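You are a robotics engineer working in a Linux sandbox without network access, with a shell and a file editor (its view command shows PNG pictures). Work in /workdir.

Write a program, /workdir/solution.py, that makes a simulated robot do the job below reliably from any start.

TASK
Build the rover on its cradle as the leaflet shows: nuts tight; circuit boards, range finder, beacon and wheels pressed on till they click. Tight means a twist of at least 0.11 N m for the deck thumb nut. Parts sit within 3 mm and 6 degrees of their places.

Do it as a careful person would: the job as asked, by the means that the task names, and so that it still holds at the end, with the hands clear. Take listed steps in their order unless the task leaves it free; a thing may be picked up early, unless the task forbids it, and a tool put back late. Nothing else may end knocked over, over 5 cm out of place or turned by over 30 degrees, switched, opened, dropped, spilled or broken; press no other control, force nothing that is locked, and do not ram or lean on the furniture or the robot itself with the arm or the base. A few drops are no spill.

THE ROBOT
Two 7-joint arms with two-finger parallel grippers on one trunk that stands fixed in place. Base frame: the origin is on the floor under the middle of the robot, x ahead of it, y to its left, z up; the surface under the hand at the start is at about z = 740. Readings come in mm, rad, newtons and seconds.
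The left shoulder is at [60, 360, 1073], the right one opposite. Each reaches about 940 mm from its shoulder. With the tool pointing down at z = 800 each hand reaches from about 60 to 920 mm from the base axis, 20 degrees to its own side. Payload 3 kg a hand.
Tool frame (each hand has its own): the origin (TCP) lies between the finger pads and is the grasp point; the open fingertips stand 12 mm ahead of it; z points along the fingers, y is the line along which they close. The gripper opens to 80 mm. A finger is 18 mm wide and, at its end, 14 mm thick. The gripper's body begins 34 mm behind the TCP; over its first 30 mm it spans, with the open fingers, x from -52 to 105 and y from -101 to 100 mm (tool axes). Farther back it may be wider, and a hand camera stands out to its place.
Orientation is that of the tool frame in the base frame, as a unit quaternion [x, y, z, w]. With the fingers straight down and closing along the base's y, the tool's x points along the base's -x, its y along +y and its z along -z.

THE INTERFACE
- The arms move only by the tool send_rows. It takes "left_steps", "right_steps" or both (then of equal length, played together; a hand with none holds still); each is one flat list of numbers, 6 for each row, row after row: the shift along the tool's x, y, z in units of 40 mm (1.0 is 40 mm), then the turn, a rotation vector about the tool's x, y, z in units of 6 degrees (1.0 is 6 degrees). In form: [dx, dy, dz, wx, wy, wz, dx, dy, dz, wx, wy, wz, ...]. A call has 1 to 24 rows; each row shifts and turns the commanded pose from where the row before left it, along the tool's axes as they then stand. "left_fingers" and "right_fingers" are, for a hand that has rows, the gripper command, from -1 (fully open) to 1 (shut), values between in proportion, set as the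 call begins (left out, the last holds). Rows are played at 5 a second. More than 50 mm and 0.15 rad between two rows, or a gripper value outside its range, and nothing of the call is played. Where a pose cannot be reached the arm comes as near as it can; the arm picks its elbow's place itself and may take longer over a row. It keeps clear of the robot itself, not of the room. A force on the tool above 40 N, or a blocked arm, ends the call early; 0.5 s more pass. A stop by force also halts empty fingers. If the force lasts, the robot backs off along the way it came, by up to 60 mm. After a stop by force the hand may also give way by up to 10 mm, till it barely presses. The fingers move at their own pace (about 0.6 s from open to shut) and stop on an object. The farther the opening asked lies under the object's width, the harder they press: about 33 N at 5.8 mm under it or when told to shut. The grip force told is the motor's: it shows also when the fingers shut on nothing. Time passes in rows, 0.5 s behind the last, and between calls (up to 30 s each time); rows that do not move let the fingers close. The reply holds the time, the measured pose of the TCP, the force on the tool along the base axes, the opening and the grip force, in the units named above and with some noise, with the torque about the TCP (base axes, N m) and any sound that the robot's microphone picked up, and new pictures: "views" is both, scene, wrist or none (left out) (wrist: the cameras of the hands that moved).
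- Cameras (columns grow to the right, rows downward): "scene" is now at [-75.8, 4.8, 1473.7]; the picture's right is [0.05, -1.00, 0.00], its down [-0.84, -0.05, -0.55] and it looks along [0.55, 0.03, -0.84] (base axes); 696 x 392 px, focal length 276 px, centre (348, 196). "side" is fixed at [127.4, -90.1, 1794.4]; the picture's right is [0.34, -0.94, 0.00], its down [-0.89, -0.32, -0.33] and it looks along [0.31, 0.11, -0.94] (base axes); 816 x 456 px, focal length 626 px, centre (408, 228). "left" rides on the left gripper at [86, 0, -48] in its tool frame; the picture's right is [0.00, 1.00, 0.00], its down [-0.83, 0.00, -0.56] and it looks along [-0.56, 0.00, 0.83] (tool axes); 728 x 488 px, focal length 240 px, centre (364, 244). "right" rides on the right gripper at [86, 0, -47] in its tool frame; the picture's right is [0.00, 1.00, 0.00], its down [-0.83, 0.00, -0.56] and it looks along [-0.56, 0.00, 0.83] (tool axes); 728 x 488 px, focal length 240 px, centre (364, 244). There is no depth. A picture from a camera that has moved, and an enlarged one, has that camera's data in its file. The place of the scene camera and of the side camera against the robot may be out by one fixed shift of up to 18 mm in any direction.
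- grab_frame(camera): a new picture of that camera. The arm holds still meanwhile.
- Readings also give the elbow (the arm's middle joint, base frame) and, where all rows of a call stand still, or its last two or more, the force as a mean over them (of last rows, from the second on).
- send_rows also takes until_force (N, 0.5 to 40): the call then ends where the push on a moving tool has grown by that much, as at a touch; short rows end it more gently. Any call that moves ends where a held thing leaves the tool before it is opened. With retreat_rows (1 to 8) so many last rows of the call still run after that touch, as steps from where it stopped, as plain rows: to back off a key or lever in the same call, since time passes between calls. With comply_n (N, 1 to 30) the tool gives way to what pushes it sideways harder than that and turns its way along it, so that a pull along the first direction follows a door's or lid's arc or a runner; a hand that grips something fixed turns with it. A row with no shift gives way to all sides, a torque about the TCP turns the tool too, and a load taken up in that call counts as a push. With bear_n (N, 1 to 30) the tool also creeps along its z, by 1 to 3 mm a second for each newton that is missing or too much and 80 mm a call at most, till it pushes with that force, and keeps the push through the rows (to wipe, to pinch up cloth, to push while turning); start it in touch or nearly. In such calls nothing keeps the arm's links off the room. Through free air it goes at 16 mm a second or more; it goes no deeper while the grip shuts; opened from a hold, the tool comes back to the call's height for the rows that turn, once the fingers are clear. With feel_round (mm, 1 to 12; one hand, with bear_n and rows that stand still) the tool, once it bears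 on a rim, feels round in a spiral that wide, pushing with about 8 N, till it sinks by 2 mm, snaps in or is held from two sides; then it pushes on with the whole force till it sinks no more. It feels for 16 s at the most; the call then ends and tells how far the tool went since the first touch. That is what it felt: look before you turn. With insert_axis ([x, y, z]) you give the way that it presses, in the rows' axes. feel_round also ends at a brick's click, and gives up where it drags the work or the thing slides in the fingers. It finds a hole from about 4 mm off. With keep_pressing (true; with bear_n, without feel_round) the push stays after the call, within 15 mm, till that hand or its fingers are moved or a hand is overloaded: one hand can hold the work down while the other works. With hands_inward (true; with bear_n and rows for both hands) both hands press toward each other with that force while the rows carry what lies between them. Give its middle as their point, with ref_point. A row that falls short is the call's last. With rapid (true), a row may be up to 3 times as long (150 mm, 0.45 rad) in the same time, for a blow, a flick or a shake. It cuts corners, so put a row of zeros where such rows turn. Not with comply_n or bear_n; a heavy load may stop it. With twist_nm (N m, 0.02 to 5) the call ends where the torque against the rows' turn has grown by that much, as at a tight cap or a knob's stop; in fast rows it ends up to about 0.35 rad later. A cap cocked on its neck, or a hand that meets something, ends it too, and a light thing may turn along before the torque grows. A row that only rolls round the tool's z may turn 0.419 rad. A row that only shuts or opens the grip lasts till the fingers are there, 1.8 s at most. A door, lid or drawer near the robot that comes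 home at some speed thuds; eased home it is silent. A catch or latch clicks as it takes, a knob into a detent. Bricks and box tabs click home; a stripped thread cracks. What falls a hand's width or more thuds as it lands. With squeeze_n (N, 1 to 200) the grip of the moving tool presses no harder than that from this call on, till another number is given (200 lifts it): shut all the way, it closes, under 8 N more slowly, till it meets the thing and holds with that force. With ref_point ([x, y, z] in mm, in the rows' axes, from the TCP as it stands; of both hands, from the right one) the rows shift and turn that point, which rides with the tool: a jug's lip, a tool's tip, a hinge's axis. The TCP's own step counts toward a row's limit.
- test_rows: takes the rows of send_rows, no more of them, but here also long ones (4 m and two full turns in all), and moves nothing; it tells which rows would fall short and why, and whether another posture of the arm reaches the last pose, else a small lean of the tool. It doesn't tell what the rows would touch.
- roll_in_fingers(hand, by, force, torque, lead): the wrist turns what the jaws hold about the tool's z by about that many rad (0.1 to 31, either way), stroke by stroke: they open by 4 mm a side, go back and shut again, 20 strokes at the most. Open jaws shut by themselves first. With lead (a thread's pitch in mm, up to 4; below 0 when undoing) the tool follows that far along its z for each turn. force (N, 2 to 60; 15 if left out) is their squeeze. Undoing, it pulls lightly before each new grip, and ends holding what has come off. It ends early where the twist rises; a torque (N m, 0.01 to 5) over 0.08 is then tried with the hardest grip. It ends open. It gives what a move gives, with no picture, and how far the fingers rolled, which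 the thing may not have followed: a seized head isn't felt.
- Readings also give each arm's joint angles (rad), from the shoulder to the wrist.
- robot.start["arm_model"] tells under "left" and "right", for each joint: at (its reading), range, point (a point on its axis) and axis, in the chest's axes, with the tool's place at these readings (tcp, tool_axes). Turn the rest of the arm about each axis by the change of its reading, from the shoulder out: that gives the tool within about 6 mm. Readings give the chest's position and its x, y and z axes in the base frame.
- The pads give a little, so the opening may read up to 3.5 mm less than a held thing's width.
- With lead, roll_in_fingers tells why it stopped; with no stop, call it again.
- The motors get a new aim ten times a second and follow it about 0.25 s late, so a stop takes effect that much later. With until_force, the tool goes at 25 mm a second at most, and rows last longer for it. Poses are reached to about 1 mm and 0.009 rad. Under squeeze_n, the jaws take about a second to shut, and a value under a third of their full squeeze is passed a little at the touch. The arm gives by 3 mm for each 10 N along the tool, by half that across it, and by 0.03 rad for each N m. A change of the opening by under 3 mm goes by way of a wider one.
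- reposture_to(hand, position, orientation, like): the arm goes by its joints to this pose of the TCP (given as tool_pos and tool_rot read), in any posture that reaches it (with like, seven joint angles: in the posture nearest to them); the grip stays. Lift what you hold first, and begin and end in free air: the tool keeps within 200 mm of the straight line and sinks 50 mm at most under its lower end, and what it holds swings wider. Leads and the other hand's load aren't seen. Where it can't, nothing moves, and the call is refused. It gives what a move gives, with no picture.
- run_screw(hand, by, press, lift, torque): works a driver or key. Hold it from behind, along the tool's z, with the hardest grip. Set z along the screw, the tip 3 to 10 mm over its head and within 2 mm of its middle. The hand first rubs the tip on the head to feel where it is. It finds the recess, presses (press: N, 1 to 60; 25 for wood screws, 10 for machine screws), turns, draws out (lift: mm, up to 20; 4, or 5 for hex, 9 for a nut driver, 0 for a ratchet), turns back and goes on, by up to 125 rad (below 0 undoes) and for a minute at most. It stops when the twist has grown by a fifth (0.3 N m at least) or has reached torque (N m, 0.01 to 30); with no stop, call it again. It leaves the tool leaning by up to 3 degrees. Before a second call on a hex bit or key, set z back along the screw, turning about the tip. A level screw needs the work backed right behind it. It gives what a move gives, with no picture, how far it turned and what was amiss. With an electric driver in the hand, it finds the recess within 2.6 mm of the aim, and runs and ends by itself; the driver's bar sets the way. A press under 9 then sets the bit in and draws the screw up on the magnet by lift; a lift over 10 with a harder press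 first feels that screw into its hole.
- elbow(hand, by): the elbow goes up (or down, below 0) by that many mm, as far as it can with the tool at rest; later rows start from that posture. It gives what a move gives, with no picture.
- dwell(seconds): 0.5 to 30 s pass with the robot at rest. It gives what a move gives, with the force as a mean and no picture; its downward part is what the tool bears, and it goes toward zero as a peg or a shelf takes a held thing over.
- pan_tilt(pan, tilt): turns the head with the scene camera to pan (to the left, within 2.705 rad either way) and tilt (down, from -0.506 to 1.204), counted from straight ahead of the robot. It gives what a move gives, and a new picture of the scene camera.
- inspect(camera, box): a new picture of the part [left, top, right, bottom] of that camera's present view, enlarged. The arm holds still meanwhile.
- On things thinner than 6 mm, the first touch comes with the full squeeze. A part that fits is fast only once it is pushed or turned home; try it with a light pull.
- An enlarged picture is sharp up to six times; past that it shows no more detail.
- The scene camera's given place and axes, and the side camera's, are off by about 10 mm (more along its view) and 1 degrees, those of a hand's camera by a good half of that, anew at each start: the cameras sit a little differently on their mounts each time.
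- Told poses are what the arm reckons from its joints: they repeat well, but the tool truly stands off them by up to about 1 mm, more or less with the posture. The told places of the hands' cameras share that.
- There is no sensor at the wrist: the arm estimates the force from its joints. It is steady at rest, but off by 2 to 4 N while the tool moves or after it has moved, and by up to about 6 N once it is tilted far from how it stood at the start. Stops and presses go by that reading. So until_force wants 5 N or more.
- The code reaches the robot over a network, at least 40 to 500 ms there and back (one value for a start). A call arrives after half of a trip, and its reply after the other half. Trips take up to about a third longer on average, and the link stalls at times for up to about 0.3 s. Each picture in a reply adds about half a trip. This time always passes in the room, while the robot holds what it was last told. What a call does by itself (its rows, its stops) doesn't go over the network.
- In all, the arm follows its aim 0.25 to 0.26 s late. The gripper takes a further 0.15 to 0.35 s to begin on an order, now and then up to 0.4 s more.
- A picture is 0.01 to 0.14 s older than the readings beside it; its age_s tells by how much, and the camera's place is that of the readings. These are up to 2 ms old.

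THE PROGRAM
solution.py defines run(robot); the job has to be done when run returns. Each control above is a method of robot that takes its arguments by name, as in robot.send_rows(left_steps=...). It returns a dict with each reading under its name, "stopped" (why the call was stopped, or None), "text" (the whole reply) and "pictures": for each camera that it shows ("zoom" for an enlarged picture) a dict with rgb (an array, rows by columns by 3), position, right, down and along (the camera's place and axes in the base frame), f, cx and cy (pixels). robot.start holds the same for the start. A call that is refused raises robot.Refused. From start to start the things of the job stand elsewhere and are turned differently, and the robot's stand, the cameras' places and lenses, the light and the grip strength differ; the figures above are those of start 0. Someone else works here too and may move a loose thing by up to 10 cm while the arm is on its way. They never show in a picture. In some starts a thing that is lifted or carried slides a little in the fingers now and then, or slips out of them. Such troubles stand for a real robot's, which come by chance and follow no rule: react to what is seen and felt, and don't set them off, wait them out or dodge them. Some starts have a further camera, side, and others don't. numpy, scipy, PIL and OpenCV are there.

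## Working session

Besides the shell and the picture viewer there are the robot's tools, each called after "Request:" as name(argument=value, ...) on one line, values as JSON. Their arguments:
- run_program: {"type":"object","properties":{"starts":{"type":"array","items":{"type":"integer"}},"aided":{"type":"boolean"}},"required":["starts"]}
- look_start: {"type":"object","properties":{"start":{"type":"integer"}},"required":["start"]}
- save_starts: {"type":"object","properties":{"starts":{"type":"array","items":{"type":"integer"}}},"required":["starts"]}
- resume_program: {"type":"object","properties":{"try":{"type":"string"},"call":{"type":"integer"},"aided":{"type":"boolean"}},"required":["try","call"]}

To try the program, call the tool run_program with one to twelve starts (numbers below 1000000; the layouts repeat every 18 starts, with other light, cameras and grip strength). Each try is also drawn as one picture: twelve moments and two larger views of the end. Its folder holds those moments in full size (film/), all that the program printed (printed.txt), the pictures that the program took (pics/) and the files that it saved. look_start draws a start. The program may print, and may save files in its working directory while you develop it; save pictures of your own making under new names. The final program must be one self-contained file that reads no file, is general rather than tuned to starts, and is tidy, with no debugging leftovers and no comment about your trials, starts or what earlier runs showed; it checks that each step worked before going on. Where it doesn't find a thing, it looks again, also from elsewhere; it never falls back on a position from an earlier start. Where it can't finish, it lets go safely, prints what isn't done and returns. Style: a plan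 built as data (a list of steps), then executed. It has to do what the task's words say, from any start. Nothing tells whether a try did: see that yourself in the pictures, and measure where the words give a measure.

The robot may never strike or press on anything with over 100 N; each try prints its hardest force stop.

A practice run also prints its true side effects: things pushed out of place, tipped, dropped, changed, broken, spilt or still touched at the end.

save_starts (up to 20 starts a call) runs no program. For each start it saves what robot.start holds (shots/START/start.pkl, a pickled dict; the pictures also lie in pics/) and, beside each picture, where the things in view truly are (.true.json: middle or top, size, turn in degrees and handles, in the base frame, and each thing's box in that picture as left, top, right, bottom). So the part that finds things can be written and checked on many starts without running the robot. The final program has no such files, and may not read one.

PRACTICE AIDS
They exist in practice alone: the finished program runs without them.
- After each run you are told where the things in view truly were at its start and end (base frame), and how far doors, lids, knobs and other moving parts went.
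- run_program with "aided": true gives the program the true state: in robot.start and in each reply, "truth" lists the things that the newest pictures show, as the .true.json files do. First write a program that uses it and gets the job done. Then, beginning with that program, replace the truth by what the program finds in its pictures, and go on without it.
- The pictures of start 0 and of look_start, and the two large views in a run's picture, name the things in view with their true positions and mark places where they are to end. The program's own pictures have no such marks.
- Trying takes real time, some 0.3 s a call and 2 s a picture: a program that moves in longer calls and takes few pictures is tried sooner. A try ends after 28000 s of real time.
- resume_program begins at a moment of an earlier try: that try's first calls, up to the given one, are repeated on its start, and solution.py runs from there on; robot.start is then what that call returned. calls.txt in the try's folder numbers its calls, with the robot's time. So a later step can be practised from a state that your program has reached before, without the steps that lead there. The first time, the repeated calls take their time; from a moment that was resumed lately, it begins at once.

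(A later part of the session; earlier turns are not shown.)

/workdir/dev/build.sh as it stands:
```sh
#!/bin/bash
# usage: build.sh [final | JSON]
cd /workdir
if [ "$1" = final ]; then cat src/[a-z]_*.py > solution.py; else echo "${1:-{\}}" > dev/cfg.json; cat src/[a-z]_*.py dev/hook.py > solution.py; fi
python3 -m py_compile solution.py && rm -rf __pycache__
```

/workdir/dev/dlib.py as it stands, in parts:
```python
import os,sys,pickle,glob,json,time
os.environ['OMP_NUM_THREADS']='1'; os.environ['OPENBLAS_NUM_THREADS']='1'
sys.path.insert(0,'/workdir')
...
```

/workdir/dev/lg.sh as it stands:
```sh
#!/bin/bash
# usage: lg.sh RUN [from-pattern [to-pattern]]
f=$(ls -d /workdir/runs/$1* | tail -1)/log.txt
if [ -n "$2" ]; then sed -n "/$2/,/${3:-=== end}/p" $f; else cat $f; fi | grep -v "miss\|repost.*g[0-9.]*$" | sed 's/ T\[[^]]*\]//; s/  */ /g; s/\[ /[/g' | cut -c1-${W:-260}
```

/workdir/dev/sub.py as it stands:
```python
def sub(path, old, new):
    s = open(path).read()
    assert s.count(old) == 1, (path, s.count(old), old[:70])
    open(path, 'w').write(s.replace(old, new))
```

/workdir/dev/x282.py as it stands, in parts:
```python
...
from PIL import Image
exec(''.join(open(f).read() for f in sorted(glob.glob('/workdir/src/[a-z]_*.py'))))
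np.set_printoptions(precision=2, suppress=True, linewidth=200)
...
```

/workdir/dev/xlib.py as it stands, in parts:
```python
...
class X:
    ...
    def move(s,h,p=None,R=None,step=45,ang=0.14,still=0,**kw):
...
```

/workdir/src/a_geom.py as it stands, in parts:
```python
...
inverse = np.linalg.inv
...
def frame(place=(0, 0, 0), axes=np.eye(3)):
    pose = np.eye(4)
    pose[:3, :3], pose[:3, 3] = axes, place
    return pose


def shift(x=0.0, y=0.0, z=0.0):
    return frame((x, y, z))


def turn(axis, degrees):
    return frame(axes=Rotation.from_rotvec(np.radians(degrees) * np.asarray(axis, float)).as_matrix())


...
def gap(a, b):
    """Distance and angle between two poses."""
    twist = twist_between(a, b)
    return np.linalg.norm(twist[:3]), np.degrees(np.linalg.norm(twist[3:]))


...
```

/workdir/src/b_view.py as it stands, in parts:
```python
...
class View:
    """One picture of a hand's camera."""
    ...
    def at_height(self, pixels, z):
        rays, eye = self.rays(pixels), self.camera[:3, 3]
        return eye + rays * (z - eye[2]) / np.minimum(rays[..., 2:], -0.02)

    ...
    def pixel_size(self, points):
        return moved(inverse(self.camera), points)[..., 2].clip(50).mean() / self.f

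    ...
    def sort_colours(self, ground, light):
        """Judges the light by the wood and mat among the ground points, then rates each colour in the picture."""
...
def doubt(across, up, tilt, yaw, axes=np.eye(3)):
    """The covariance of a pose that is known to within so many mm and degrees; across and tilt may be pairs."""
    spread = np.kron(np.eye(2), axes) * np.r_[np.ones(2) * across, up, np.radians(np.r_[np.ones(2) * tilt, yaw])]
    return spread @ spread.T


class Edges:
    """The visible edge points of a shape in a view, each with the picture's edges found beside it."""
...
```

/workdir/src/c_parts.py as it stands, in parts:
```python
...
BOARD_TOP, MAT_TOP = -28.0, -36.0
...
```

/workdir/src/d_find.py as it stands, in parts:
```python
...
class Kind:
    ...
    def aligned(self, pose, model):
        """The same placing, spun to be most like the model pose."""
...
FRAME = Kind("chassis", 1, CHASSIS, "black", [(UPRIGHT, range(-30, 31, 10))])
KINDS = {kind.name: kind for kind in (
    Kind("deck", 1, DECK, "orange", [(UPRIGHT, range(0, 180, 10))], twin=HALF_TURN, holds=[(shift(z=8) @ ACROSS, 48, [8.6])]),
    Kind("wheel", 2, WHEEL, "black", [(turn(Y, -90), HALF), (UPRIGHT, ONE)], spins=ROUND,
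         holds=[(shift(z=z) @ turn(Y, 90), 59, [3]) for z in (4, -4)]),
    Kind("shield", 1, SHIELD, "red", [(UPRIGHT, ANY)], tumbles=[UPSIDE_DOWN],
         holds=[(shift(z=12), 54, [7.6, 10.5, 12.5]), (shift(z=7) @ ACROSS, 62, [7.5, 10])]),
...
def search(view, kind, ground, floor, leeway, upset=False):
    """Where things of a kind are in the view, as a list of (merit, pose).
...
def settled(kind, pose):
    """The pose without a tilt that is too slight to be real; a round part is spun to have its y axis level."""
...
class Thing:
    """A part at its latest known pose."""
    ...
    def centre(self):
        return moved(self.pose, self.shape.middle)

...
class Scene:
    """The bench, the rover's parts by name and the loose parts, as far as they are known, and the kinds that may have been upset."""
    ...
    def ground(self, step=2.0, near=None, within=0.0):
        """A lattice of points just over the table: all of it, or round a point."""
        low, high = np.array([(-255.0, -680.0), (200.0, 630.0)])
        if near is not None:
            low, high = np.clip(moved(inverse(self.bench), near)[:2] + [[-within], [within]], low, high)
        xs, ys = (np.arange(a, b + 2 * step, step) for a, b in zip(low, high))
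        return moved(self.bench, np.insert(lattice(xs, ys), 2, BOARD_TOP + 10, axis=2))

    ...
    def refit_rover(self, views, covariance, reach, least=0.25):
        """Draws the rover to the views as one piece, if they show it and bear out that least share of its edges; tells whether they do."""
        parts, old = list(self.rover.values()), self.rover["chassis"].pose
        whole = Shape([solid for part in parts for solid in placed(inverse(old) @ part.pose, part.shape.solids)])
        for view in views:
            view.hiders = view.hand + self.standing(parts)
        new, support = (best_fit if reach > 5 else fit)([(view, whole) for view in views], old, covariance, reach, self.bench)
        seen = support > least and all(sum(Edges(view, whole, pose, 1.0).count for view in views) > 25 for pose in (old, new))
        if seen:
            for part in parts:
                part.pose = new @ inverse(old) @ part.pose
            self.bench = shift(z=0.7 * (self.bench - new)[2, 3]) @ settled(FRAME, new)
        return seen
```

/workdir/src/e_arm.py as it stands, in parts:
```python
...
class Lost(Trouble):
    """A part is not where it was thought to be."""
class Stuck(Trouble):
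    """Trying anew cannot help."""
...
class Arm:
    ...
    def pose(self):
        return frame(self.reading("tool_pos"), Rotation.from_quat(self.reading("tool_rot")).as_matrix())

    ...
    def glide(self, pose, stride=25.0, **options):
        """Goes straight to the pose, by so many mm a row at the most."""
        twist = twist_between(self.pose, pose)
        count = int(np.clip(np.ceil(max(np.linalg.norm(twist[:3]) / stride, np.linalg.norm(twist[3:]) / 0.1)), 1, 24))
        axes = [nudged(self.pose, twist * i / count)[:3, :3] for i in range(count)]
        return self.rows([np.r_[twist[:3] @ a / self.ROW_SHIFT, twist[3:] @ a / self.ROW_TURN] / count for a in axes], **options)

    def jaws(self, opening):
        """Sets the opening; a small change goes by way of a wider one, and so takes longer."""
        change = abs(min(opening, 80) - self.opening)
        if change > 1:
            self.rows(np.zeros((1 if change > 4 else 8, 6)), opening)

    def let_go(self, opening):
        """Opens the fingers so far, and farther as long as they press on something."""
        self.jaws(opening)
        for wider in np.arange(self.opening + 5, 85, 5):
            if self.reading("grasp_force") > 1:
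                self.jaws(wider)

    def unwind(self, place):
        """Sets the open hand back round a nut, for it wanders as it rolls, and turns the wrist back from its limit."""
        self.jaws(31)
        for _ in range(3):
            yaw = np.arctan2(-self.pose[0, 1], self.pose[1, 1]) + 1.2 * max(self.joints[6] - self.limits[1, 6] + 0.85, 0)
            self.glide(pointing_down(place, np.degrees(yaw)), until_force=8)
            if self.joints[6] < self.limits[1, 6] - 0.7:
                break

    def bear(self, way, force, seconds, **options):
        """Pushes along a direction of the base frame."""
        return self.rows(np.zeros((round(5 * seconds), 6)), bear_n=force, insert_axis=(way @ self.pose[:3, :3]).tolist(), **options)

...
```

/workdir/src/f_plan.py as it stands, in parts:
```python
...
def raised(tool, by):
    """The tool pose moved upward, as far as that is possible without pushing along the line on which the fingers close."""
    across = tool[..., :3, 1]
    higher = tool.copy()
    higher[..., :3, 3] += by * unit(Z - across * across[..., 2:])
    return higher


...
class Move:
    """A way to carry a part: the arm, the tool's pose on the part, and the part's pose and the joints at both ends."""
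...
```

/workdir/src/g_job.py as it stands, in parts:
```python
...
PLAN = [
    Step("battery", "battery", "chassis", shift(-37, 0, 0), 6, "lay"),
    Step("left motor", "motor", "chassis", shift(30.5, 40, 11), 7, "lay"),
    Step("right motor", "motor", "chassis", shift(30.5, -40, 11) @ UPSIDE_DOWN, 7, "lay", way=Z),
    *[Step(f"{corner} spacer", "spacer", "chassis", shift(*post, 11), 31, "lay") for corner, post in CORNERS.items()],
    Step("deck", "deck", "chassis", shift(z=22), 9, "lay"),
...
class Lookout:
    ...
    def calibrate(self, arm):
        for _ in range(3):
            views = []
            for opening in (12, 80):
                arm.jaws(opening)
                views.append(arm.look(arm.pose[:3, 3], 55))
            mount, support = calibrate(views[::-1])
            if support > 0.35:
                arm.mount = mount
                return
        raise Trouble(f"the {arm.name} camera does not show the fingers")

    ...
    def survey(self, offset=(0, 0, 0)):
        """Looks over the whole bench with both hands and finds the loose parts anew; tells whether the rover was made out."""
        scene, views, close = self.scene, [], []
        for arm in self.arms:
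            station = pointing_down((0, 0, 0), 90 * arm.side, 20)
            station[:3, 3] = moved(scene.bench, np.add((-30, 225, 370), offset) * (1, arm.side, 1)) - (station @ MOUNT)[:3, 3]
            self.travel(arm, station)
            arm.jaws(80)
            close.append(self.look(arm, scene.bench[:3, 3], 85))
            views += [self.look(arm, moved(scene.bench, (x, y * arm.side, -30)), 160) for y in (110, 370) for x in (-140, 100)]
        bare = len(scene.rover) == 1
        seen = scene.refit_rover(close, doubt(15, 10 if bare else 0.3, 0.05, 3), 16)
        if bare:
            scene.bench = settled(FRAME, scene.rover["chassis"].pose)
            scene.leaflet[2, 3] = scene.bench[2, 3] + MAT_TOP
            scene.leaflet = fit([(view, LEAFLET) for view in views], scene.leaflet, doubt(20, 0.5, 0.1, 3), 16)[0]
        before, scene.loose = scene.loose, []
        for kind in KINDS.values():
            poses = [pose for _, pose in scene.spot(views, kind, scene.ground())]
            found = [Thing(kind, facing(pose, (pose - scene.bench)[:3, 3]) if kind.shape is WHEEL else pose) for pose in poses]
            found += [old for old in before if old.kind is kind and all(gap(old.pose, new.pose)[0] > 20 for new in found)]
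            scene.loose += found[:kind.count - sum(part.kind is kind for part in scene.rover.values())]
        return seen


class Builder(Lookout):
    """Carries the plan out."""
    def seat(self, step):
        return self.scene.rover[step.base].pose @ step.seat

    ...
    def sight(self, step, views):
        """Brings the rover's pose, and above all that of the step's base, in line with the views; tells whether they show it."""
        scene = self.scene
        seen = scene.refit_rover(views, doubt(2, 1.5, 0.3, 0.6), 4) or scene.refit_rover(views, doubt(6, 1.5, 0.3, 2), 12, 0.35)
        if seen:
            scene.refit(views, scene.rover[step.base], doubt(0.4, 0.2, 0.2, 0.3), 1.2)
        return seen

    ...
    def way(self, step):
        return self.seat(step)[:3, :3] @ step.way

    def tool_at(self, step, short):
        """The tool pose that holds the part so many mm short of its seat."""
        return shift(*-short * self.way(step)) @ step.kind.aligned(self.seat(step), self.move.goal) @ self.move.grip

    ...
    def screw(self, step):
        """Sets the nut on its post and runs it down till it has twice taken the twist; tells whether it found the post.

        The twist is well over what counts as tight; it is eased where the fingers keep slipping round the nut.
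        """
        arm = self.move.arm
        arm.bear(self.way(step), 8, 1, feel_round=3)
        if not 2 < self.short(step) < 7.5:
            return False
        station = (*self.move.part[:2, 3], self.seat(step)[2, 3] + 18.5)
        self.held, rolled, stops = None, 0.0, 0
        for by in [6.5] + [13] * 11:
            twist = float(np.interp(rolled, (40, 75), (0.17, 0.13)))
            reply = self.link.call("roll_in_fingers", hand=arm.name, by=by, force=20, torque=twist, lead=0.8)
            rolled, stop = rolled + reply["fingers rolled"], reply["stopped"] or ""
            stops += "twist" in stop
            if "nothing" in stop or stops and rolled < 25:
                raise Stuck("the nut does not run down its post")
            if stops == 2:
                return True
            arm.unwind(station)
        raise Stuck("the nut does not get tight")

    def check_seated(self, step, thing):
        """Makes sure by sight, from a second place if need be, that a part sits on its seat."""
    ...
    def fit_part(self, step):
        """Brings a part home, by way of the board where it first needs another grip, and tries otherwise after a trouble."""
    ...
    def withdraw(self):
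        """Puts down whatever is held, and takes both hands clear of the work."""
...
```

```bash
cd /workdir && python3 - <<'EOF'
exec(open('dev/sub.py').read())
sub('src/d_find.py', '''"""Draws the rover to the views as one piece, if they show it and bear out that least share of its edges; tells whether they do."""''',
 '''"""Draws the rover to the views as one piece, if they show it and bear out that least share of its edges; gives the share, else 0."""''')
sub('src/d_find.py', '''        seen = support > least and all(sum(Edges(view, whole, pose, 1.0).count for view in views) > 25 for pose in (old, new))
        if seen:
            for part in parts:
                part.pose = new @ inverse(old) @ part.pose
            self.bench = shift(z=0.7 * (self.bench - new)[2, 3]) @ settled(FRAME, new)
        return seen
''', '''        if support <= least or any(sum(Edges(view, whole, pose, 1.0).count for view in views) <= 25 for pose in (old, new)):
            return 0.0
        for part in parts:
            part.pose = new @ inverse(old) @ part.pose
        self.bench = shift(z=0.7 * (self.bench - new)[2, 3]) @ settled(FRAME, new)
        return support

    def follow_rover(self, views):
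        """Draws the rover to the views; unless it fits them well near its last place, it is also sought farther off."""
        support = self.refit_rover(views, doubt(2, 1.5, 0.3, 0.6), 4)
        if support < 0.45:
            support = self.refit_rover(views, doubt(6, 1.5, 0.3, 2), 12, max(0.35, support + 0.06)) or support
        return support
''')
sub('src/g_job.py', '''        seen = scene.refit_rover(views, doubt(2, 1.5, 0.3, 0.6), 4) or scene.refit_rover(views, doubt(6, 1.5, 0.3, 2), 12, 0.35)
''', '''        seen = scene.follow_rover(views) > 0
''')
sub('src/g_job.py', '''doubt(15, 10 if bare else 0.3, 0.05, 3), 16)
''', '''doubt(15, 10 if bare else 0.3, 0.05, 3), 16) > 0
''')
sub('src/g_job.py', '''        arm = self.move.arm
        arm.bear(self.way(step), 8, 1, feel_round=3)
''', '''        arm, nut = self.move.arm, self.held
        arm.bear(self.way(step), 8, 1, feel_round=3)
''')
sub('src/g_job.py', '''            stops += "twist" in stop
            if "nothing" in stop or stops and rolled < 25:
                raise Stuck("the nut does not run down its post")
''', '''            stops += "twist" in stop
            empty = "nothing" in stop or arm.opening < self.move.width - 5
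            arm.let_go(31)
            if empty:
                self.scene.loose.remove(nut)
                raise Lost("the nut has come off its post")
            if stops and rolled < 25:
                raise Stuck("the nut does not run down its post")
''')
sub('src/e_arm.py', '''        self.jaws(31)
        for _ in range(3):
''', '''        for _ in range(3):
''')
EOF
grep -h "roll_i" runs/02[1-8]*/log.txt runs/035*/log.txt | sed -E 's/.* w([0-9.]+) g([0-9.]+) .*strokes: [0-9]+ ?(.*)/\1 \2 \3/' | awk '{w=int($1); g=($2>1); $1="";$2=""; print w, g, $0}' | sort | uniq -c | sort -k1nr | cut -c1-200 | head -20
grep -h "roll_i.*nothing" runs/*/log.txt | cut -c1-420 | head -5
cat > dev/exp_282.py <<'EOF'
step = next(s for s in PLAN if s.name == 'rear right nut')
sc = b.scene; D = shift(*(np.array((523.5, -54.7)) - sc.rover['chassis'].pose[:2, 3]))
for p in sc.rover.values(): p.pose = D @ p.pose
sc.bench = D @ sc.bench
first = [True]; rolls = [0]
def pick(step):
    if not first:
        sc.__dict__.pop('follow_rover', None); return Builder.pick(b, step)
    first.clear(); arm = b.arms[1]
    nut = min((t for t in sc.loose if t.kind.name == 'nut'), key=lambda t: np.linalg.norm(t.centre[:2] - (433, -479)))
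    start = nut.pose; part = arm.pose @ inverse(turn(Y, 180) @ shift(z=-14.8))
    grip = inverse(part) @ arm.pose
    b.move = Move(arm, grip, 19, (start, step.kind.aligned(b.seat(step), part)), (arm.joints, arm.joints)); b.move.direct = True
    b.held = nut; nut.pose = part
    arm.glide(raised(arm.pose, 12), 4.0)
    sc.follow_rover = lambda views: sc.refit_rover(views, doubt(2, 1.5, 0.3, 0.6), 4)
b.pick = pick
_unwind = Arm.unwind
def unwind(self, place):
    _unwind(self, place)
    if 'follow_rover' not in sc.__dict__: raise SystemError('enough')
Arm.unwind = unwind
try: b.fit_part(step)
except SystemError: pass
b.withdraw()
EOF
dev/build.sh '{"try":"035_start282","call":239,"state":221,"exp":"exp_282.py"}'; nproc
```

```text
     94 31 0  
     93 31 0   KEY fingers rolled KEY strokes
     49 30 0   STOP<the twist at the wrist rose to the torque asked for> KEY fingers rolled KEY strokes
     45 30 0  
     40 30 0   STOP<the twist at the wrist rose to the torque asked for>
     38 30 0   KEY fingers rolled KEY strokes
     36 31 0   STOP<the twist at the wrist rose to the torque asked for>
     27 31 0   STOP<the twist at the wrist rose to the torque asked for> KEY fingers rolled KEY strokes
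     24 29 0   STOP<the twist at the wrist rose to the torque asked for> KEY fingers rolled KEY strokes
     22 29 0   STOP<the twist at the wrist rose to the torque asked for>
     17 29 0   KEY fingers rolled KEY strokes
      8 0 1   STOP<the jaws are shut, and hold nothing> KEY fingers rolled KEY strokes
      6 29 0  
      1 0 1   STOP<the grip shut on nothing>
      1 0 1   STOP<the grip shut on nothing> KEY fingers rolled KEY strokes
      1 19 1   STOP<the arm has no room for the strokes> KEY fingers rolled KEY strokes
#261 962s roll_i r  {'by': 31, 'force': 20, 'torque': 0.17, 'lead': 0.8} -> [503.6, 39.4, 824.1] F[-0.7, -0.1, -0.1] T[-0.06, -0.09, 0.04] w0.0 g20.5 fingers rolled: 0.0 strokes: 0 STOP<the jaws are shut, and hold nothing> KEY fingers rolled KEY strokes
#262 964s roll_i r  {'by': 31, 'force': 20, 'torque': 0.17, 'lead': 0.8} -> [503.6, 39.4, 824.1] F[-1.2, -0.4, -0.6] T[-0.06, -0.16, 0.01] w0.0 g20.8 fingers rolled: 0.0 strokes: 0 STOP<the jaws are shut, and hold nothing> KEY fingers rolled KEY strokes
#271 997s roll_i r  {'by': 31, 'force': 20, 'torque': 0.17, 'lead': 0.8} -> [493.4, 7.5, 770.5] F[-0.5, -1.9, -0.5] T[0.05, 0.0, 0.36] w0.0 g20.4 fingers rolled: 0.0 strokes: 0 STOP<the jaws are shut, and hold nothing> KEY fingers rolled KEY strokes
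#272 1000s roll_i r  {'by': 31, 'force': 20, 'torque': 0.17, 'lead': 0.8} -> [493.4, 7.5, 770.6] F[-0.6, -2.3, -0.3] T[0.07, -0.04, 0.34] w0.0 g20.6 fingers rolled: 0.0 strokes: 0 STOP<the jaws are shut, and hold nothing> KEY fingers rolled KEY strokes
#273 1002s roll_i r  {'by': 31, 'force': 20, 'torque': 0.17, 'lead': 0.8} -> [493.4, 7.5, 770.6] F[-0.9, -2.4, -0.1] T[0.08, -0.08, 0.38] w0.0 g20.8 fingers rolled: 0.0 strokes: 0 STOP<the jaws are shut, and hold nothing> KEY fingers rolled KEY strokes
2
```

```bash
cd /workdir && cat > dev/x_follow.py <<'EOF'
import glob, json, pickle, sys, os, re, random
os.environ['OMP_NUM_THREADS']=os.environ['OPENBLAS_NUM_THREADS']='1'
import numpy as np, cv2
exec(''.join(open(f).read() for f in sorted(glob.glob('/workdir/src/[a-z]_*.py'))))
def load_scene(d):
    s = Scene(d['bench']); s.leaflet = d['leaflet']; K = dict(KINDS, chassis=FRAME)
    s.rover = {n: Thing(K[k], frame(p[:3, 3], Rotation.from_matrix(p[:3, :3]).as_matrix())) for n, (k, p) in d['rover'].items()}; s.loose = [Thing(K[k], p) for k, p in d['loose']]
    return s
def view(run, n):
    d=pickle.load(open(f'{run}/my/{n:04d}.pkl','rb')); sc=load_scene(d['scene'])
    v=View(dict(d,rgb=cv2.imread(f'{run}/my/{n:04d}.png')[...,::-1].copy()),d['tool'],d['mount'],d['opening'])
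    c = v.at_height(v.size / 2, sc.bench[2, 3] + BOARD_TOP); w = v.pixel_size(c) * v.size[0]
    v.sort_colours(sc.ground(w / 60, c, w), d['light'])
    held=pickle.load(open(f'{run}/my/{n:04d}.fit','rb'))
    v.hand=v.hand+[(KINDS[k].shape,p) for name,(k,p) in held.items() if name not in sc.rover and k in KINDS]
    return v,d['scene']
def case(c):
    run,name,a,b,seed=c; rng=np.random.default_rng(seed)
    try: (va,d),(vb,_)=view(run,a),view(run,b)
    except Exception as e: return None
    def go(off,new):
        sc=load_scene(d); D=shift(*off)
        for p in sc.rover.values(): p.pose=D@p.pose
        sc.bench=D@sc.bench
        for vs in ([va],[va,vb]):
            s=sc.follow_rover(vs) if new else (sc.refit_rover(vs, doubt(2, 1.5, 0.3, 0.6), 4) or sc.refit_rover(vs, doubt(6, 1.5, 0.3, 2), 12, 0.35))
        return sc.rover['chassis'].pose,s
    ref,s0=go((0,0),False); same,s1=go((0,0),True)
    t=rng.uniform(0,6.28); off=rng.uniform(4,10)*np.array([np.cos(t),np.sin(t)])
    (o,so),(n,sn)=go(off,False),go(off,True)
    print(name.replace(' ','_'),run[-3:],a,f'{s0:.2f} {s1:.2f} {gap(ref,same)[0]:.2f} off {np.linalg.norm(off):.1f} old {gap(ref,o)[0]:.1f} {so:.2f} new {gap(ref,n)[0]:.1f} {sn:.2f}',flush=True)
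C=[]
for f in sorted(glob.glob('/workdir/runs/028*/log.txt')):
    for part in open(f).read().split('=== ')[1:]:
        name=part.split(' after')[0]
        m=re.search(r'rover v\[(\d+), (\d+)\]',part)
        if m: C.append((os.path.dirname(f),name,int(m[1]),int(m[2]),len(C)))
random.seed(1); random.shuffle(C)
C=[c for c in C if not any(w in c[1] for w in ('spacer','motor','battery'))]+[c for c in C if any(w in c[1] for w in ('spacer','motor','battery'))][:30]
k,n=int(sys.argv[1]),int(sys.argv[2])
for c in C[k::n]: case(c)
EOF
for k in 0 1; do nohup nice python3 dev/x_follow.py $k 2 > /tmp/follow$k.txt 2>&1 & done; sleep 25; cat /tmp/follow?.txt
```

```text
beacon 240 379 0.46 0.46 0.00 off 6.2 old 0.0 0.46 new 0.0 0.46
rear_left_nut 249 204 0.57 0.57 0.00 off 5.4 old 0.0 0.57 new 0.0 0.57
left_wheel 248 426 0.47 0.47 0.00 off 5.6 old 0.0 0.47 new 0.0 0.47
beacon 247 410 0.47 0.47 0.00 off 8.8 old 0.0 0.47 new 0.0 0.47
range_finder 244 400 0.60 0.60 0.00 off 4.4 old 0.0 0.60 new 0.0 0.60
front_right_nut 249 288 0.68 0.68 0.00 off 7.5 old 14.0 0.27 new 0.0 0.70
shield 241 337 0.42 0.42 0.00 off 4.4 old 0.0 0.42 new 0.0 0.42
rear_right_nut 240 261 0.44 0.44 0.00 off 5.7 old 0.1 0.44 new 0.1 0.44
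rear_left_nut 251 200 0.60 0.60 0.00 off 8.9 old 0.0 0.60 new 0.0 0.60
deck 248 185 0.49 0.49 0.00 off 9.9 old 0.0 0.49 new 0.0 0.49
range_finder 241 374 0.45 0.45 0.00 off 7.4 old 0.0 0.45 new 0.0 0.45
front_left_nut 240 288 0.50 0.50 0.00 off 5.2 old 0.0 0.49 new 0.0 0.50
right_wheel 243 439 0.54 0.54 0.00 off 10.0 old 10.6 0.40 new 0.0 0.53
range_finder 240 397 0.56 0.56 0.00 off 8.9 old 0.0 0.56 new 0.0 0.56
front_right_nut 248 321 0.48 0.48 0.00 off 8.7 old 7.7 0.29 new 0.0 0.48
front_left_nut 241 261 0.47 0.47 0.00 off 9.3 old 0.0 0.47 new 0.0 0.47
deck 242 189 0.53 0.53 0.00 off 4.3 old 0.0 0.53 new 0.0 0.53
deck 245 196 0.57 0.57 0.00 off 8.6 old 8.2 0.36 new 0.0 0.57
front_left_nut 250 301 0.52 0.52 0.00 off 5.9 old 0.0 0.52 new 0.0 0.52
beacon 248 384 0.54 0.54 0.00 off 9.6 old 0.0 0.53 new 0.0 0.53
left_wheel 244 425 0.53 0.53 0.00 off 4.1 old 0.1 0.54 new 0.1 0.54
deck 249 183 0.53 0.53 0.00 off 8.3 old 8.1 0.33 new 0.0 0.53
beacon 241 356 0.36 0.36 0.00 off 7.4 old 0.0 0.36 new 0.0 0.36
shield 247 391 0.58 0.58 0.00 off 7.6 old 0.0 0.58 new 0.0 0.58
shield 240 359 0.55 0.55 0.00 off 9.1 old 0.0 0.55 new 0.0 0.55
controller 240 342 0.69 0.69 0.00 off 9.7 old 0.0 0.69 new 0.0 0.69
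rear_right_nut 245 244 0.48 0.48 0.00 off 9.5 old 0.0 0.48 new 0.0 0.48
shield 250 388 0.55 0.55 0.00 off 7.2 old 0.0 0.55 new 0.0 0.55
rear_right_nut 249 232 0.49 0.49 0.00 off 4.2 old 0.0 0.49 new 0.0 0.49
front_right_nut 243 305 0.49 0.49 0.00 off 6.8 old 0.0 0.49 new 0.0 0.49
deck 251 180 0.47 0.47 0.00 off 8.7 old 6.2 0.31 new 0.0 0.47
beacon 245 378 0.58 0.58 0.00 off 8.4 old 0.0 0.58 new 0.0 0.58
right_wheel 240 446 0.52 0.52 0.00 off 5.0 old 0.1 0.52 new 0.1 0.52
rear_left_nut 250 247 0.68 0.68 0.00 off 8.0 old 0.0 0.68 new 0.0 0.68
rear_right_nut 246 234 0.71 0.71 0.00 off 9.0 old 0.2 0.69 new 0.0 0.71
left_wheel 246 436 0.54 0.54 0.00 off 9.3 old 0.3 0.53 new 0.0 0.55
rear_left_nut 248 205 0.53 0.53 0.00 off 4.4 old 0.0 0.53 new 0.0 0.53
controller 244 346 0.69 0.69 0.00 off 9.9 old 0.0 0.69 new 0.0 0.69
front_right_nut 240 315 0.53 0.53 0.00 off 7.0 old 0.0 0.53 new 0.0 0.53
controller 250 371 0.62 0.62 0.00 off 7.5 old 10.0 0.47 new 10.0 0.47
```

```bash
cd /workdir && pkill -f x_follow; python3 - <<'EOF'
exec(open('dev/sub.py').read())
sub('src/d_find.py', '''        """Draws the rover to the views; unless it fits them well near its last place, it is also sought farther off."""
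        support = self.refit_rover(views, doubt(2, 1.5, 0.3, 0.6), 4)
        if support < 0.45:
            support = self.refit_rover(views, doubt(6, 1.5, 0.3, 2), 12, max(0.35, support + 0.06)) or support
        return support
''', '''        """Draws the rover to the views near its last place, or farther off if it fits clearly better there, as the board may slide."""
        support = self.refit_rover(views, doubt(2, 1.5, 0.3, 0.6), 4)
        return self.refit_rover(views, doubt(6, 1.5, 0.3, 2), 12, max(0.35, support + 0.06)) or support
''')
EOF
time (for k in 0 1; do python3 dev/x_follow.py $k 2 > /tmp/follow$k.txt 2>&1 & done; wait); cat /tmp/follow?.txt | awk '{n++; if($6>0.3){u++; print "UNPERTURBED MOVED",$0}; if($10>1)o++; if($13>1){w++; print "NEW BAD",$0}} END{print n,"cases; old bad",o,"new bad",w,"unperturbed moved",u}'
```

```text
NEW BAD right_wheel 250 496 0.50 0.50 0.00 off 4.8 old 3.4 0.48 new 3.4 0.48
NEW BAD left_wheel 240 420 0.48 0.48 0.00 off 6.6 old 5.4 0.47 new 5.4 0.47
154 cases; old bad 31 new bad 2 unperturbed moved 
real	4m4.977s
user	8m3.774s
sys	0m0.268s
```

```bash
cd /workdir && dev/build.sh '{"try":"035_start282","call":239,"state":221,"exp":"exp_282.py"}'
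```

```text
(no output)
```

Request:
resume_program(try="034_start282", call=239)

```text
start 282: the program ran to its end; ended at 753 s after 21 calls; force stops 0; side effects: none; picture: runs/037_start282/film.png
truly, at the start (base frame, mm): gear motor middle [481.0, 106.0, 759.0], turned 76.0 degrees; gear motor middle [482.0, -205.0, 759.0], turned 103.0 degrees; battery pack middle [622.0, -265.0, 757.0], turned -131.0 degrees; deck spacer middle [405.0, -2.0, 759.0], turned 85.0 degrees; deck spacer middle [413.0, 90.0, 759.0], turned 161.0 degrees; deck spacer middle [303.0, 205.0, 751.0], turned -122.0 degrees; deck spacer middle [640.0, 127.0, 759.0], turned -28.0 degrees; rover deck middle [540.0, 212.0, 764.0], turned -90.0 degrees; deck thumb nut middle [611.0, 36.0, 754.0], turned 60.0 degrees; deck thumb nut middle [433.0, -479.0, 746.0], turned -171.0 degrees; deck thumb nut middle [425.0, -403.0, 750.0], turned 6.0 degrees; deck thumb nut middle [329.0, -456.0, 746.0], turned 167.0 degrees; rover controller middle [372.0, -163.0, 757.0], turned -68.0 degrees; motor shield middle [636.0, -375.0, 756.0], turned 28.0 degrees; range finder middle [313.0, -39.0, 761.0], turned -124.0 degrees; rover beacon middle [423.0, -261.0, 765.0], turned 37.0 degrees
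truly, at the end (base frame, mm): gear motor middle [551.0, -9.0, 787.0], turned 54.0 degrees; gear motor middle [550.0, -103.0, 787.0], turned 124.0 degrees; deck spacer middle [595.0, -96.0, 787.0], turned 64.0 degrees; deck spacer middle [444.0, -14.0, 787.0], turned 139.0 degrees; rover deck middle [520.0, -55.0, 805.0], turned -91.0 degrees; deck thumb nut middle [596.0, -16.0, 807.0], turned 24.0 degrees; deck thumb nut middle [595.0, -96.0, 807.0], turned -156.0 degrees; deck thumb nut middle [425.0, -403.0, 750.0], turned 6.0 degrees; deck thumb nut middle [329.0, -456.0, 746.0], turned 167.0 degrees; rover controller middle [362.0, -168.0, 757.0], turned -68.0 degrees; motor shield middle [629.0, -382.0, 755.0], turned 29.0 degrees; range finder middle [305.0, -41.0, 761.0], turned -118.0 degrees; rover beacon middle [413.0, -266.0, 765.0], turned 37.0 degrees; rover wheel middle [580.0, 95.0, 778.0], turned 0.0 degrees; rover wheel middle [580.0, -205.0, 778.0], turned -180.0 degrees
```

```bash
cd /workdir; W=230 dev/lg.sh 037 | grep -v "refit nut\|refit deck" | head -50
```

```text
=== rear right nut after call 239 real 64s cpu 0s
#240 553s send_r r 4 -> [605.3, -90.0, 827.0] F[0.2, -0.3, 0.2] w18.6 g45.3
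#242 554s send_r r 1 -> [600.8, -93.4, 862.5] F[-0.3, 1.4, 0.7] w18.6 g44.9
 rover v[243] s=0.53 d=[-4.33 -0.02 -0.03] [0.1 0.1 -1.1] at [519.17 -54.72 775.47] [0.1 0.1 -0.5]
#244 556s send_r r 2 -> [595.7, -95.9, 828.4] F[0.5, 0.3, 1.2] w18.6 g45.0
 rover v[243, 245] s=0.49 d=[-0.2 0.02 -0.14] [-0. 0.2 0.1] at [518.97 -54.7 775.33] [0.1 0.3 -0.4]
#246 558s send_r r 1 -> [595.6, -95.7, 824.8] F[0.2, -0.1, 0.2] w18.6 g45.8
#247 559s send_r r 7 {'until_force': 8} -> [595.1, -96.0, 820.2] F[0.0, -0.4, 0.6] w18.6 g45.3 STOP<row 4 (right hand): the force on the tool changed by as much as was asked>
#248 566s send_r r 5 {'bear_n': 8, 'insert_axis': [0.0, -0.0, 1.0], 'feel_round': 3} -> [595.4, -94.5, 820.2] F[1.1, -2.1, -0.2] w18.6 g44.8 q[0.44 0.53 0.02 2.04 -0.01 0.57 -0.57] the right tool went since the first touch: [0.3, 
 short 5.32 off [-0.05 0.81 0. ] [-0.1 -0. -0.3]
#249 594s roll_i r {'by': 6.5, 'force': 20, 'torque': 0.17, 'lead': 0.8} -> [595.2, -94.7, 819.6] F[0.2, -0.4, 0.8] w30.9 g0.1 q[0.39 0.53 0.07 2.04 -0.06 0.57 -0.31] fingers rolled: 6.493 strokes: 4
#250 595s send_r r 1 {'until_force': 8} -> [595.3, -94.7, 818.3] F[0.2, -0.3, 1.1] w30.9 g0.1
#251 646s roll_i r {'by': 13, 'force': 20, 'torque': 0.17, 'lead': 0.8} -> [594.3, -96.7, 818.0] F[-0.2, -1.1, 0.1] w30.9 g0.0 q[0.37 0.53 0.09 2.05 -0.07 0.56 0.13] fingers rolled: 13.003 strokes: 6
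#252 647s send_r r 1 {'until_force': 8} -> [594.8, -94.6, 819.0] F[1.3, 0.0, -0.4] w30.9 g0.1
#253 698s roll_i r {'by': 13, 'force': 20, 'torque': 0.17, 'lead': 0.8} -> [594.8, -95.7, 818.1] F[0.9, -0.2, 2.3] w30.9 g0.0 q[0.51 0.54 -0.05 2.03 0.06 0.58 0.49] fingers rolled: 13.003 strokes: 6
#254 699s send_r r 1 {'until_force': 8} -> [595.3, -95.2, 818.7] F[-1.0, -0.2, 1.2] w30.9 g0.1
#255 735s roll_i r {'by': 13, 'force': 20, 'torque': 0.17, 'lead': 0.8} -> [594.9, -95.6, 818.6] F[0.6, 1.1, 0.8] w30.9 g0.0 q[0.17 0.55 0.28 2.03 -0.27 0.59 -0.85] fingers rolled: 5.393 strokes: 5 STOP<the twist at the wrist rose
#256 736s send_r r 1 {'until_force': 8} -> [595.1, -94.5, 818.8] F[0.5, 1.0, 0.4] w30.9 g0.0
#257 748s roll_i r {'by': 13, 'force': 20, 'torque': 0.17, 'lead': 0.8} -> [595.0, -94.5, 818.7] F[0.7, -0.6, -0.8] w30.9 g0.1 q[0.18 0.55 0.28 2.03 -0.26 0.59 -0.8 ] fingers rolled: 0.035 strokes: 2 STOP<the twist at the wrist ro
#258 749s send_r r 2 -> [594.7, -94.6, 863.1] F[0.8, -0.8, -0.5] w30.9 g0.1
 SEATED [0. 0. 0.] [0. 0. 0.]
=== end real 835s cpu 2s
```

```bash
cd /workdir && cat > dev/exp_282.py <<'EOF'
step = next(s for s in PLAN if s.name == 'rear right nut')
sc = b.scene; D = shift(*(np.array((519, -54.7)) - sc.rover['chassis'].pose[:2, 3]))
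for p in sc.rover.values(): p.pose = D @ p.pose
sc.bench = D @ sc.bench
first = [True]; arm = b.arms[1]
def line_up(step):
    Builder.line_up(b, step)
    b.move.grip = b.move.grip @ inverse(arm.pose) @ shift(6.5, 0, 0) @ arm.pose
    arm.glide(b.tool_at(step, step.depth + 4))
def stop(*a, **k): raise SystemError('enough')
def pick(step):
    if not first:
        b.line_up = stop; return Builder.pick(b, step)
    first.clear()
    nut = min((t for t in sc.loose if t.kind.name == 'nut'), key=lambda t: np.linalg.norm(t.centre[:2] - (433, -479)))
    start = nut.pose; part = arm.pose @ inverse(turn(Y, 180) @ shift(z=-14.8))
    grip = inverse(part) @ arm.pose
    b.move = Move(arm, grip, 19, (start, step.kind.aligned(b.seat(step), part)), (arm.joints, arm.joints)); b.move.direct = True
    b.held = nut; nut.pose = part
    arm.glide(raised(arm.pose, 12), 4.0)
    b.line_up = line_up; arm.bear = lambda *a, **k: None
b.pick = pick
try: b.fit_part(step)
except SystemError: pass
EOF
dev/build.sh '{"try":"035_start282","call":239,"state":221,"exp":"exp_282.py"}'
```

```text
(no output)
```

Request:
resume_program(try="034_start282", call=239)

```text
start 282: the program ran to its end; ended at 675 s after 57 calls; force stops 0; side effects: rover nut2 is still touched; picture: runs/038_start282/film.png
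truly, at the start (base frame, mm): gear motor middle [481.0, 106.0, 759.0], turned 76.0 degrees; gear motor middle [482.0, -205.0, 759.0], turned 103.0 degrees; battery pack middle [622.0, -265.0, 757.0], turned -131.0 degrees; deck spacer middle [405.0, -2.0, 759.0], turned 85.0 degrees; deck spacer middle [413.0, 90.0, 759.0], turned 161.0 degrees; deck spacer middle [303.0, 205.0, 751.0], turned -122.0 degrees; deck spacer middle [640.0, 127.0, 759.0], turned -28.0 degrees; rover deck middle [540.0, 212.0, 764.0], turned -90.0 degrees; deck thumb nut middle [611.0, 36.0, 754.0], turned 60.0 degrees; deck thumb nut middle [433.0, -479.0, 746.0], turned -171.0 degrees; deck thumb nut middle [425.0, -403.0, 750.0], turned 6.0 degrees; deck thumb nut middle [329.0, -456.0, 746.0], turned 167.0 degrees; rover controller middle [372.0, -163.0, 757.0], turned -68.0 degrees; motor shield middle [636.0, -375.0, 756.0], turned 28.0 degrees; range finder middle [313.0, -39.0, 761.0], turned -124.0 degrees; rover beacon middle [423.0, -261.0, 765.0], turned 37.0 degrees
truly, at the end (base frame, mm): gear motor middle [550.0, -8.0, 787.0], turned 57.0 degrees; gear motor middle [550.0, -102.0, 787.0], turned 123.0 degrees; deck spacer middle [444.0, -15.0, 787.0], turned 140.0 degrees; rover deck middle [520.0, -55.0, 805.0], turned -90.0 degrees; deck thumb nut middle [596.0, -15.0, 807.0], turned 25.0 degrees; deck thumb nut middle [592.0, -135.0, 754.0], turned 57.0 degrees; deck thumb nut middle [596.0, -97.0, 864.0], turned 90.0 degrees; deck thumb nut middle [329.0, -456.0, 746.0], turned 167.0 degrees; rover controller middle [362.0, -168.0, 757.0], turned -68.0 degrees; motor shield middle [629.0, -381.0, 755.0], turned 29.0 degrees; range finder middle [306.0, -41.0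, 761.0], turned -119.0 degrees; rover beacon middle [413.0, -266.0, 765.0], turned 37.0 degrees; rover wheel middle [580.0, 95.0, 778.0], turned 0.0 degrees; rover wheel middle [580.0, -204.0, 778.0], turned -180.0 degrees; rover chassis middle [520.0, -55.0, 782.0], turned -90.0 degrees; rover kit board middle [479.0, -55.0, 758.0], turned -90.0 degrees
250 the nut has come off its post; rear right nut: the nut has come off its post
```

```bash
cd /workdir; W=260 dev/lg.sh 038 | grep -v "refit nut\|refit deck" | head -60
```

```text
=== rear right nut after call 239 real 32s cpu 0s
#240 553s send_r r 4 -> [606.0, -89.9, 827.3] F[0.1, -0.3, 0.6] w18.6 g45.3
#242 555s send_r r 1 -> [596.2, -94.1, 861.4] F[-0.9, 1.4, 0.6] w18.6 g45.2
 rover v[243] s=0.57 d=[0.07 -0.13 -0.15] [0. 0.1 -1.1] at [519.07 -54.83 775.35] [0. 0.2 -0.5]
 rover v[243] s=0.59 NO d=[0. 0. 0.] [0. 0. 0.] at [519.07 -54.83 775.35] [0. 0.2 -0.5]
#244 556s send_r r 2 -> [595.6, -95.9, 828.9] F[1.1, -1.6, 2.5] w18.6 g44.6
 rover v[243, 245] s=0.53 d=[-0.15 -0.02 0.04] [-0. 0.1 -0. ] at [518.92 -54.85 775.39] [-0. 0.2 -0.5]
 rover v[243, 245] s=0.52 NO d=[0. 0. 0.] [0. 0. 0.] at [518.92 -54.85 775.39] [-0. 0.2 -0.5]
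#246 558s send_r r 1 -> [595.4, -95.7, 824.9] F[-0.7, -0.9, 0.9] w18.6 g45.1
#247 559s send_r r 1 -> [601.6, -95.1, 824.8] F[0.1, 0.5, 1.3] w18.6 g44.7
#248 562s send_r r 7 {'until_force': 8} -> [602.7, -95.6, 817.9] F[1.7, -1.5, 1.3] w18.6 g44.3 STOP<row 7 (right hand): the force on the tool changed by as much as was asked>
 short 2.85 off [0.92 -0.05 -0.02] [-0.1 0.1 0. ]
#249 595s roll_i r {'by': 6.5, 'force': 20, 'torque': 0.17, 'lead': 0.8} -> [595.5, -95.5, 816.5] F[-0.2, 0.5, 1.4] w3.8 g19.4 q[0.32 0.54 0.14 2.04 -0.14 0.57 -0.66] fingers rolled: 6.109 strokes: 3 STOP<the grip shut on nothing>
#250 596s send_r r 1 {'right_fingers': 0.22} -> [595.5, -95.5, 816.5] F[-0.4, 0.5, 1.5] w30.8 g0.0
 !! TROUBLE the nut has come off its post
#251 597s send_r r 2 -> [595.1, -95.9, 864.3] F[0.0, 0.0, 0.2] w30.8 g0.1
#254 605s send_r l 1 {'left_fingers': -1.0} -> [491.3, 234.7, 1071.8] F[-0.7, 0.9, -0.5] w80.0 g0.1
#262 614s send_r r 1 {'right_fingers': -1.0} -> [486.5, -344.0, 1072.0] F[1.0, 0.3, 0.8] w80.0 g0.1
 rover v[255, 263] s=0.35 d=[0.41 -0.75 -0.02] [-0. -0.2 0.7] at [519.34 -55.6 775.37] [-0. -0. 0.2]
 spot deck v[256, 257]
 spot wheel v[256, 257] | 0.45 [579.81 -203.97 778.22] [-84. -89.6 174. ] | 0.44 [579.22 95.03 779.27] [88.2 -88.9 1.7]
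 spot shield v[256, 257] | 0.49 [627.43 -379.34 744.57] [5.2 -11.9 117.4]
 spot battery v[256, 257]
 spot controller v[256, 257] | 0.44 [361.65 -166.39 746.24] [0.7 -1.6 21.9]
 spot motor v[256, 257]
 spot beacon v[256, 257] | 0.41 [412.66 -265.15 747.29] [0.1 1.1 -2.3]
 spot finder v[256, 257] | 0.34 [306.29 -42.21 740.08] [-0. 0.4 -28.8]
 spot nut v[256, 257] | 0.53 [328.38 -455.06 739.42] [-1.6 0.7 3.5] | 0.51 [592.22 -134.55 759.39] [180. 0.1 -2.6] | 0.40 [424.82 -402.01 736.58] [18.4 -11.1 -0.1]
 spot spacer v[256, 257]
 plan right nut direct=False w=19 take [593.1 -138.56 763.11] [-180. 20. -77.6] leave [540.14 -346.21 765.03] [-180. -52. -90.] q=[0.28 0.61 -0. 2.17 -1.06 1.05 -0.41] 0.4s
 plan right nut direct=False w=19 take [424.18 -405.3 760.01] [174.6 0.7 -134.3] leave [544.41 -345.54 766.61] [180. -20. 180.] q=[0.03 0.54 0. 2.16 0.01 0.8 0.02] 0.5s
 plan right nut direct=False w=19 take [332.35 -457.04 756.38] [180. -25. 153.5] leave [544.58 -345.54 764.38] [180. -25. 180.] q=[0.03 0.58 0. 2.08 0.01 0.92 0.02] 1.0s
#269 634s send_r r 1 {'right_fingers': 0.35} -> [431.7, -412.4, 870.1] F[0.4, 1.1, 0.1] w26.3 g0.0
 spot nut v[270] | 0.48 [423.39 -398.26 750.86] [-93.9 84.5 -177.6]
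 plan right nut direct=False w=19 take [424.91 -412. 759.84] [180. 30.4 -83.7] leave [544.41 -341.27 765.61] [-180. -42. -135.] q=[0.18 0.68 -0. 1.93 -0.42 1.19 -0.31] 0.6s
 spot nut v[272] | 0.51 [424.13 -397.9 749.79] [-145.1 88.9 131.2]
 plan right nut direct=False w=19 take [425.44 -410.23 760.33] [180. 25.9 -83.9] leave [540.14 -338.72 764.85] [-180. -47. -90.] q=[0.26 0.58 -0. 2.19 -1.03 0.97 -0.44] 0.5s
#273 639s send_r r 3 -> [425.5, -410.3, 800.6] F[0.0, -0.6, 1.5] w26.3 g0.1
#275 641s send_r r 1 -> [425.5, -410.6, 781.4] F[0.2, -0.5, 0.1] w26.3 g0.0
#276 642s send_r r 1 {'until_force': 8} -> [425.1, -409.8, 760.7] F[-0.9, -1.0, 1.1] w26.3 g0.1
#277 643s send_r r 1 {'right_fingers': 1.0} -> [425.0, -409.8, 760.6] F[-0.7, -1.6, 1.3] w18.2 g44.8
#278 645s send_r r 3 -> [425.4, -410.1, 820.3] F[-0.2, -1.3, -0.1] w18.2 g45.0
#280 650s send_r r 2 -> [540.3, -338.2, 784.5] F[0.6, 1.3, 1.5] w18.2 g44.8
#282 653s send_r r 13 {'until_force': 6} -> [540.1, -338.5, 765.3] F[1.7, 1.3, 1.0] w18.2 g44.9 STOP<row 12 (right hand): the force on the tool changed by as much as was asked>
#283 654s send_r r 1 {'right_fingers': 0.4} -> [540.1, -338.6, 765.3] F[0.9, 0.7, 1.8] w24.2 g0.0
#284 656s send_r r 2 -> [540.3, -337.8, 810.5] F[1.0, 1.8, 0.8] w24.2 g0.0
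 plan right nut direct=False w=19 take [593.1 -138.56 763.11] [-180. 20. -77.6] leave [480.19 -365.03 765.03] [-180. -52. 90.] q=[-0.29 0.52 0. 2.35 1.11 1.01 0.31] 0.3s
 plan right nut direct=False w=19 take [540.2 -350.09 763.45] [-180. -17.6 90.9] leave [510.55 -495.62 754.37] [180. 0. 90.] q=[-0.29 0.47 -0. 2.45 -0. 0.22 1.28] 1.1s
 plan right nut direct=False w=19 take [332.73 -455.95 756.38] [180. -25. 168.5] leave [484.63 -365.71 764.38] [180. -25. 180.] q=[-0.01 0.47 -0. 2.3 -0.01 0.81 -0.01] 1.4s
#286 664s send_r r 8 {'right_fingers': 0.35} -> [540.6, -349.9, 874.1] F[-0.2, 0.3, 0.3] w26.3 g0.1
 spot nut v[287] | 0.44 [539.98 -343.62 747.57] [-0. 0.4 -0.5]
 plan right nut direct=True w=19 take [539.98 -343.62 762.37] [-180. 0. 104.5] leave [595.87 -95.64 815.71] [180. 0.1 134.8] q=[0.46 0.54 -0. 2.03 -0. 0.57 1.25] 0.2s
 spot nut v[289] | 0.49 [539.57 -343.72 747.59] [0.1 0.6 0.1]
 plan right nut direct=True w=19 take [539.81 -343.67 762.37] [180. 0. 104.6] leave [595.87 -95.64 815.71] [180. 0.1 134.8] q=[0.46 0.54 -0. 2.03 -0. 0.57 1.25] 0.2s
#290 668s send_r r 3 -> [540.2, -343.8, 802.9] F[1.0, -0.7, 0.9] w26.3 g0.1
#292 669s send_r r 1 -> [539.8, -343.6, 784.0] F[0.6, -0.6, 0.8] w26.3 g0.1
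#293 670s send_r r 1 {'until_force': 8} -> [540.0, -343.5, 762.6] F[0.8, -0.4, 1.5] w26.3 g0.1
#294 671s send_r r 1 {'right_fingers': 1.0} -> [540.0, -343.4, 762.5] F[0.6, -0.2, 1.2] w19.0 g45.0
#295 672s send_r r 3 -> [539.3, -343.7, 822.5] F[2.6, -0.7, -0.5] w19.0 g45.5
=== end real 200s cpu 25s
```

```bash
cd /workdir && dev/build.sh final && cp solution.py dev/final_v3.py && diff dev/final_v2.py solution.py; python3 -m pyflakes solution.py 2>&1 | head; grep -n "open(\|pickle\|import os\|truth" solution.py; ls -d runs/*start29* runs/*start30* 2>/dev/null
```

```text
869c869
<         """Draws the rover to the views as one piece, if they show it and bear out that least share of its edges; tells whether they do."""
---
>         """Draws the rover to the views as one piece, if they show it and bear out that least share of its edges; gives the share, else 0."""
875,880c875,885
<         seen = support > least and all(sum(Edges(view, whole, pose, 1.0).count for view in views) > 25 for pose in (old, new))
<         if seen:
<             for part in parts:
<                 part.pose = new @ inverse(old) @ part.pose
<             self.bench = shift(z=0.7 * (self.bench - new)[2, 3]) @ settled(FRAME, new)
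<         return seen
---
>         if support <= least or any(sum(Edges(view, whole, pose, 1.0).count for view in views) <= 25 for pose in (old, new)):
>             return 0.0
>         for part in parts:
>             part.pose = new @ inverse(old) @ part.pose
>         self.bench = shift(z=0.7 * (self.bench - new)[2, 3]) @ settled(FRAME, new)
>         return support
> 
>     def follow_rover(self, views):
>         """Draws the rover to the views near its last place, or farther off if it fits clearly better there, as the board may slide."""
>         support = self.refit_rover(views, doubt(2, 1.5, 0.3, 0.6), 4)
>         return self.refit_rover(views, doubt(6, 1.5, 0.3, 2), 12, max(0.35, support + 0.06)) or support
1030d1034
<         self.jaws(31)
1390c1394
<         seen = scene.refit_rover(close, doubt(15, 10 if bare else 0.3, 0.05, 3), 16)
---
>         seen = scene.refit_rover(close, doubt(15, 10 if bare else 0.3, 0.05, 3), 16) > 0
1544c1548
<         seen = scene.refit_rover(views, doubt(2, 1.5, 0.3, 0.6), 4) or scene.refit_rover(views, doubt(6, 1.5, 0.3, 2), 12, 0.35)
---
>         seen = scene.follow_rover(views) > 0
1632c1636
<         arm = self.move.arm
---
>         arm, nut = self.move.arm, self.held
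1643c1647,1652
<             if "nothing" in stop or stops and rolled < 25:
---
>             empty = "nothing" in stop or arm.opening < self.move.width - 5
>             arm.let_go(31)
>             if empty:
>                 self.scene.loose.remove(nut)
>                 raise Lost("the nut has come off its post")
>             if stops and rolled < 25:
python3.13: No module named pyflakes
runs/007_start29
```

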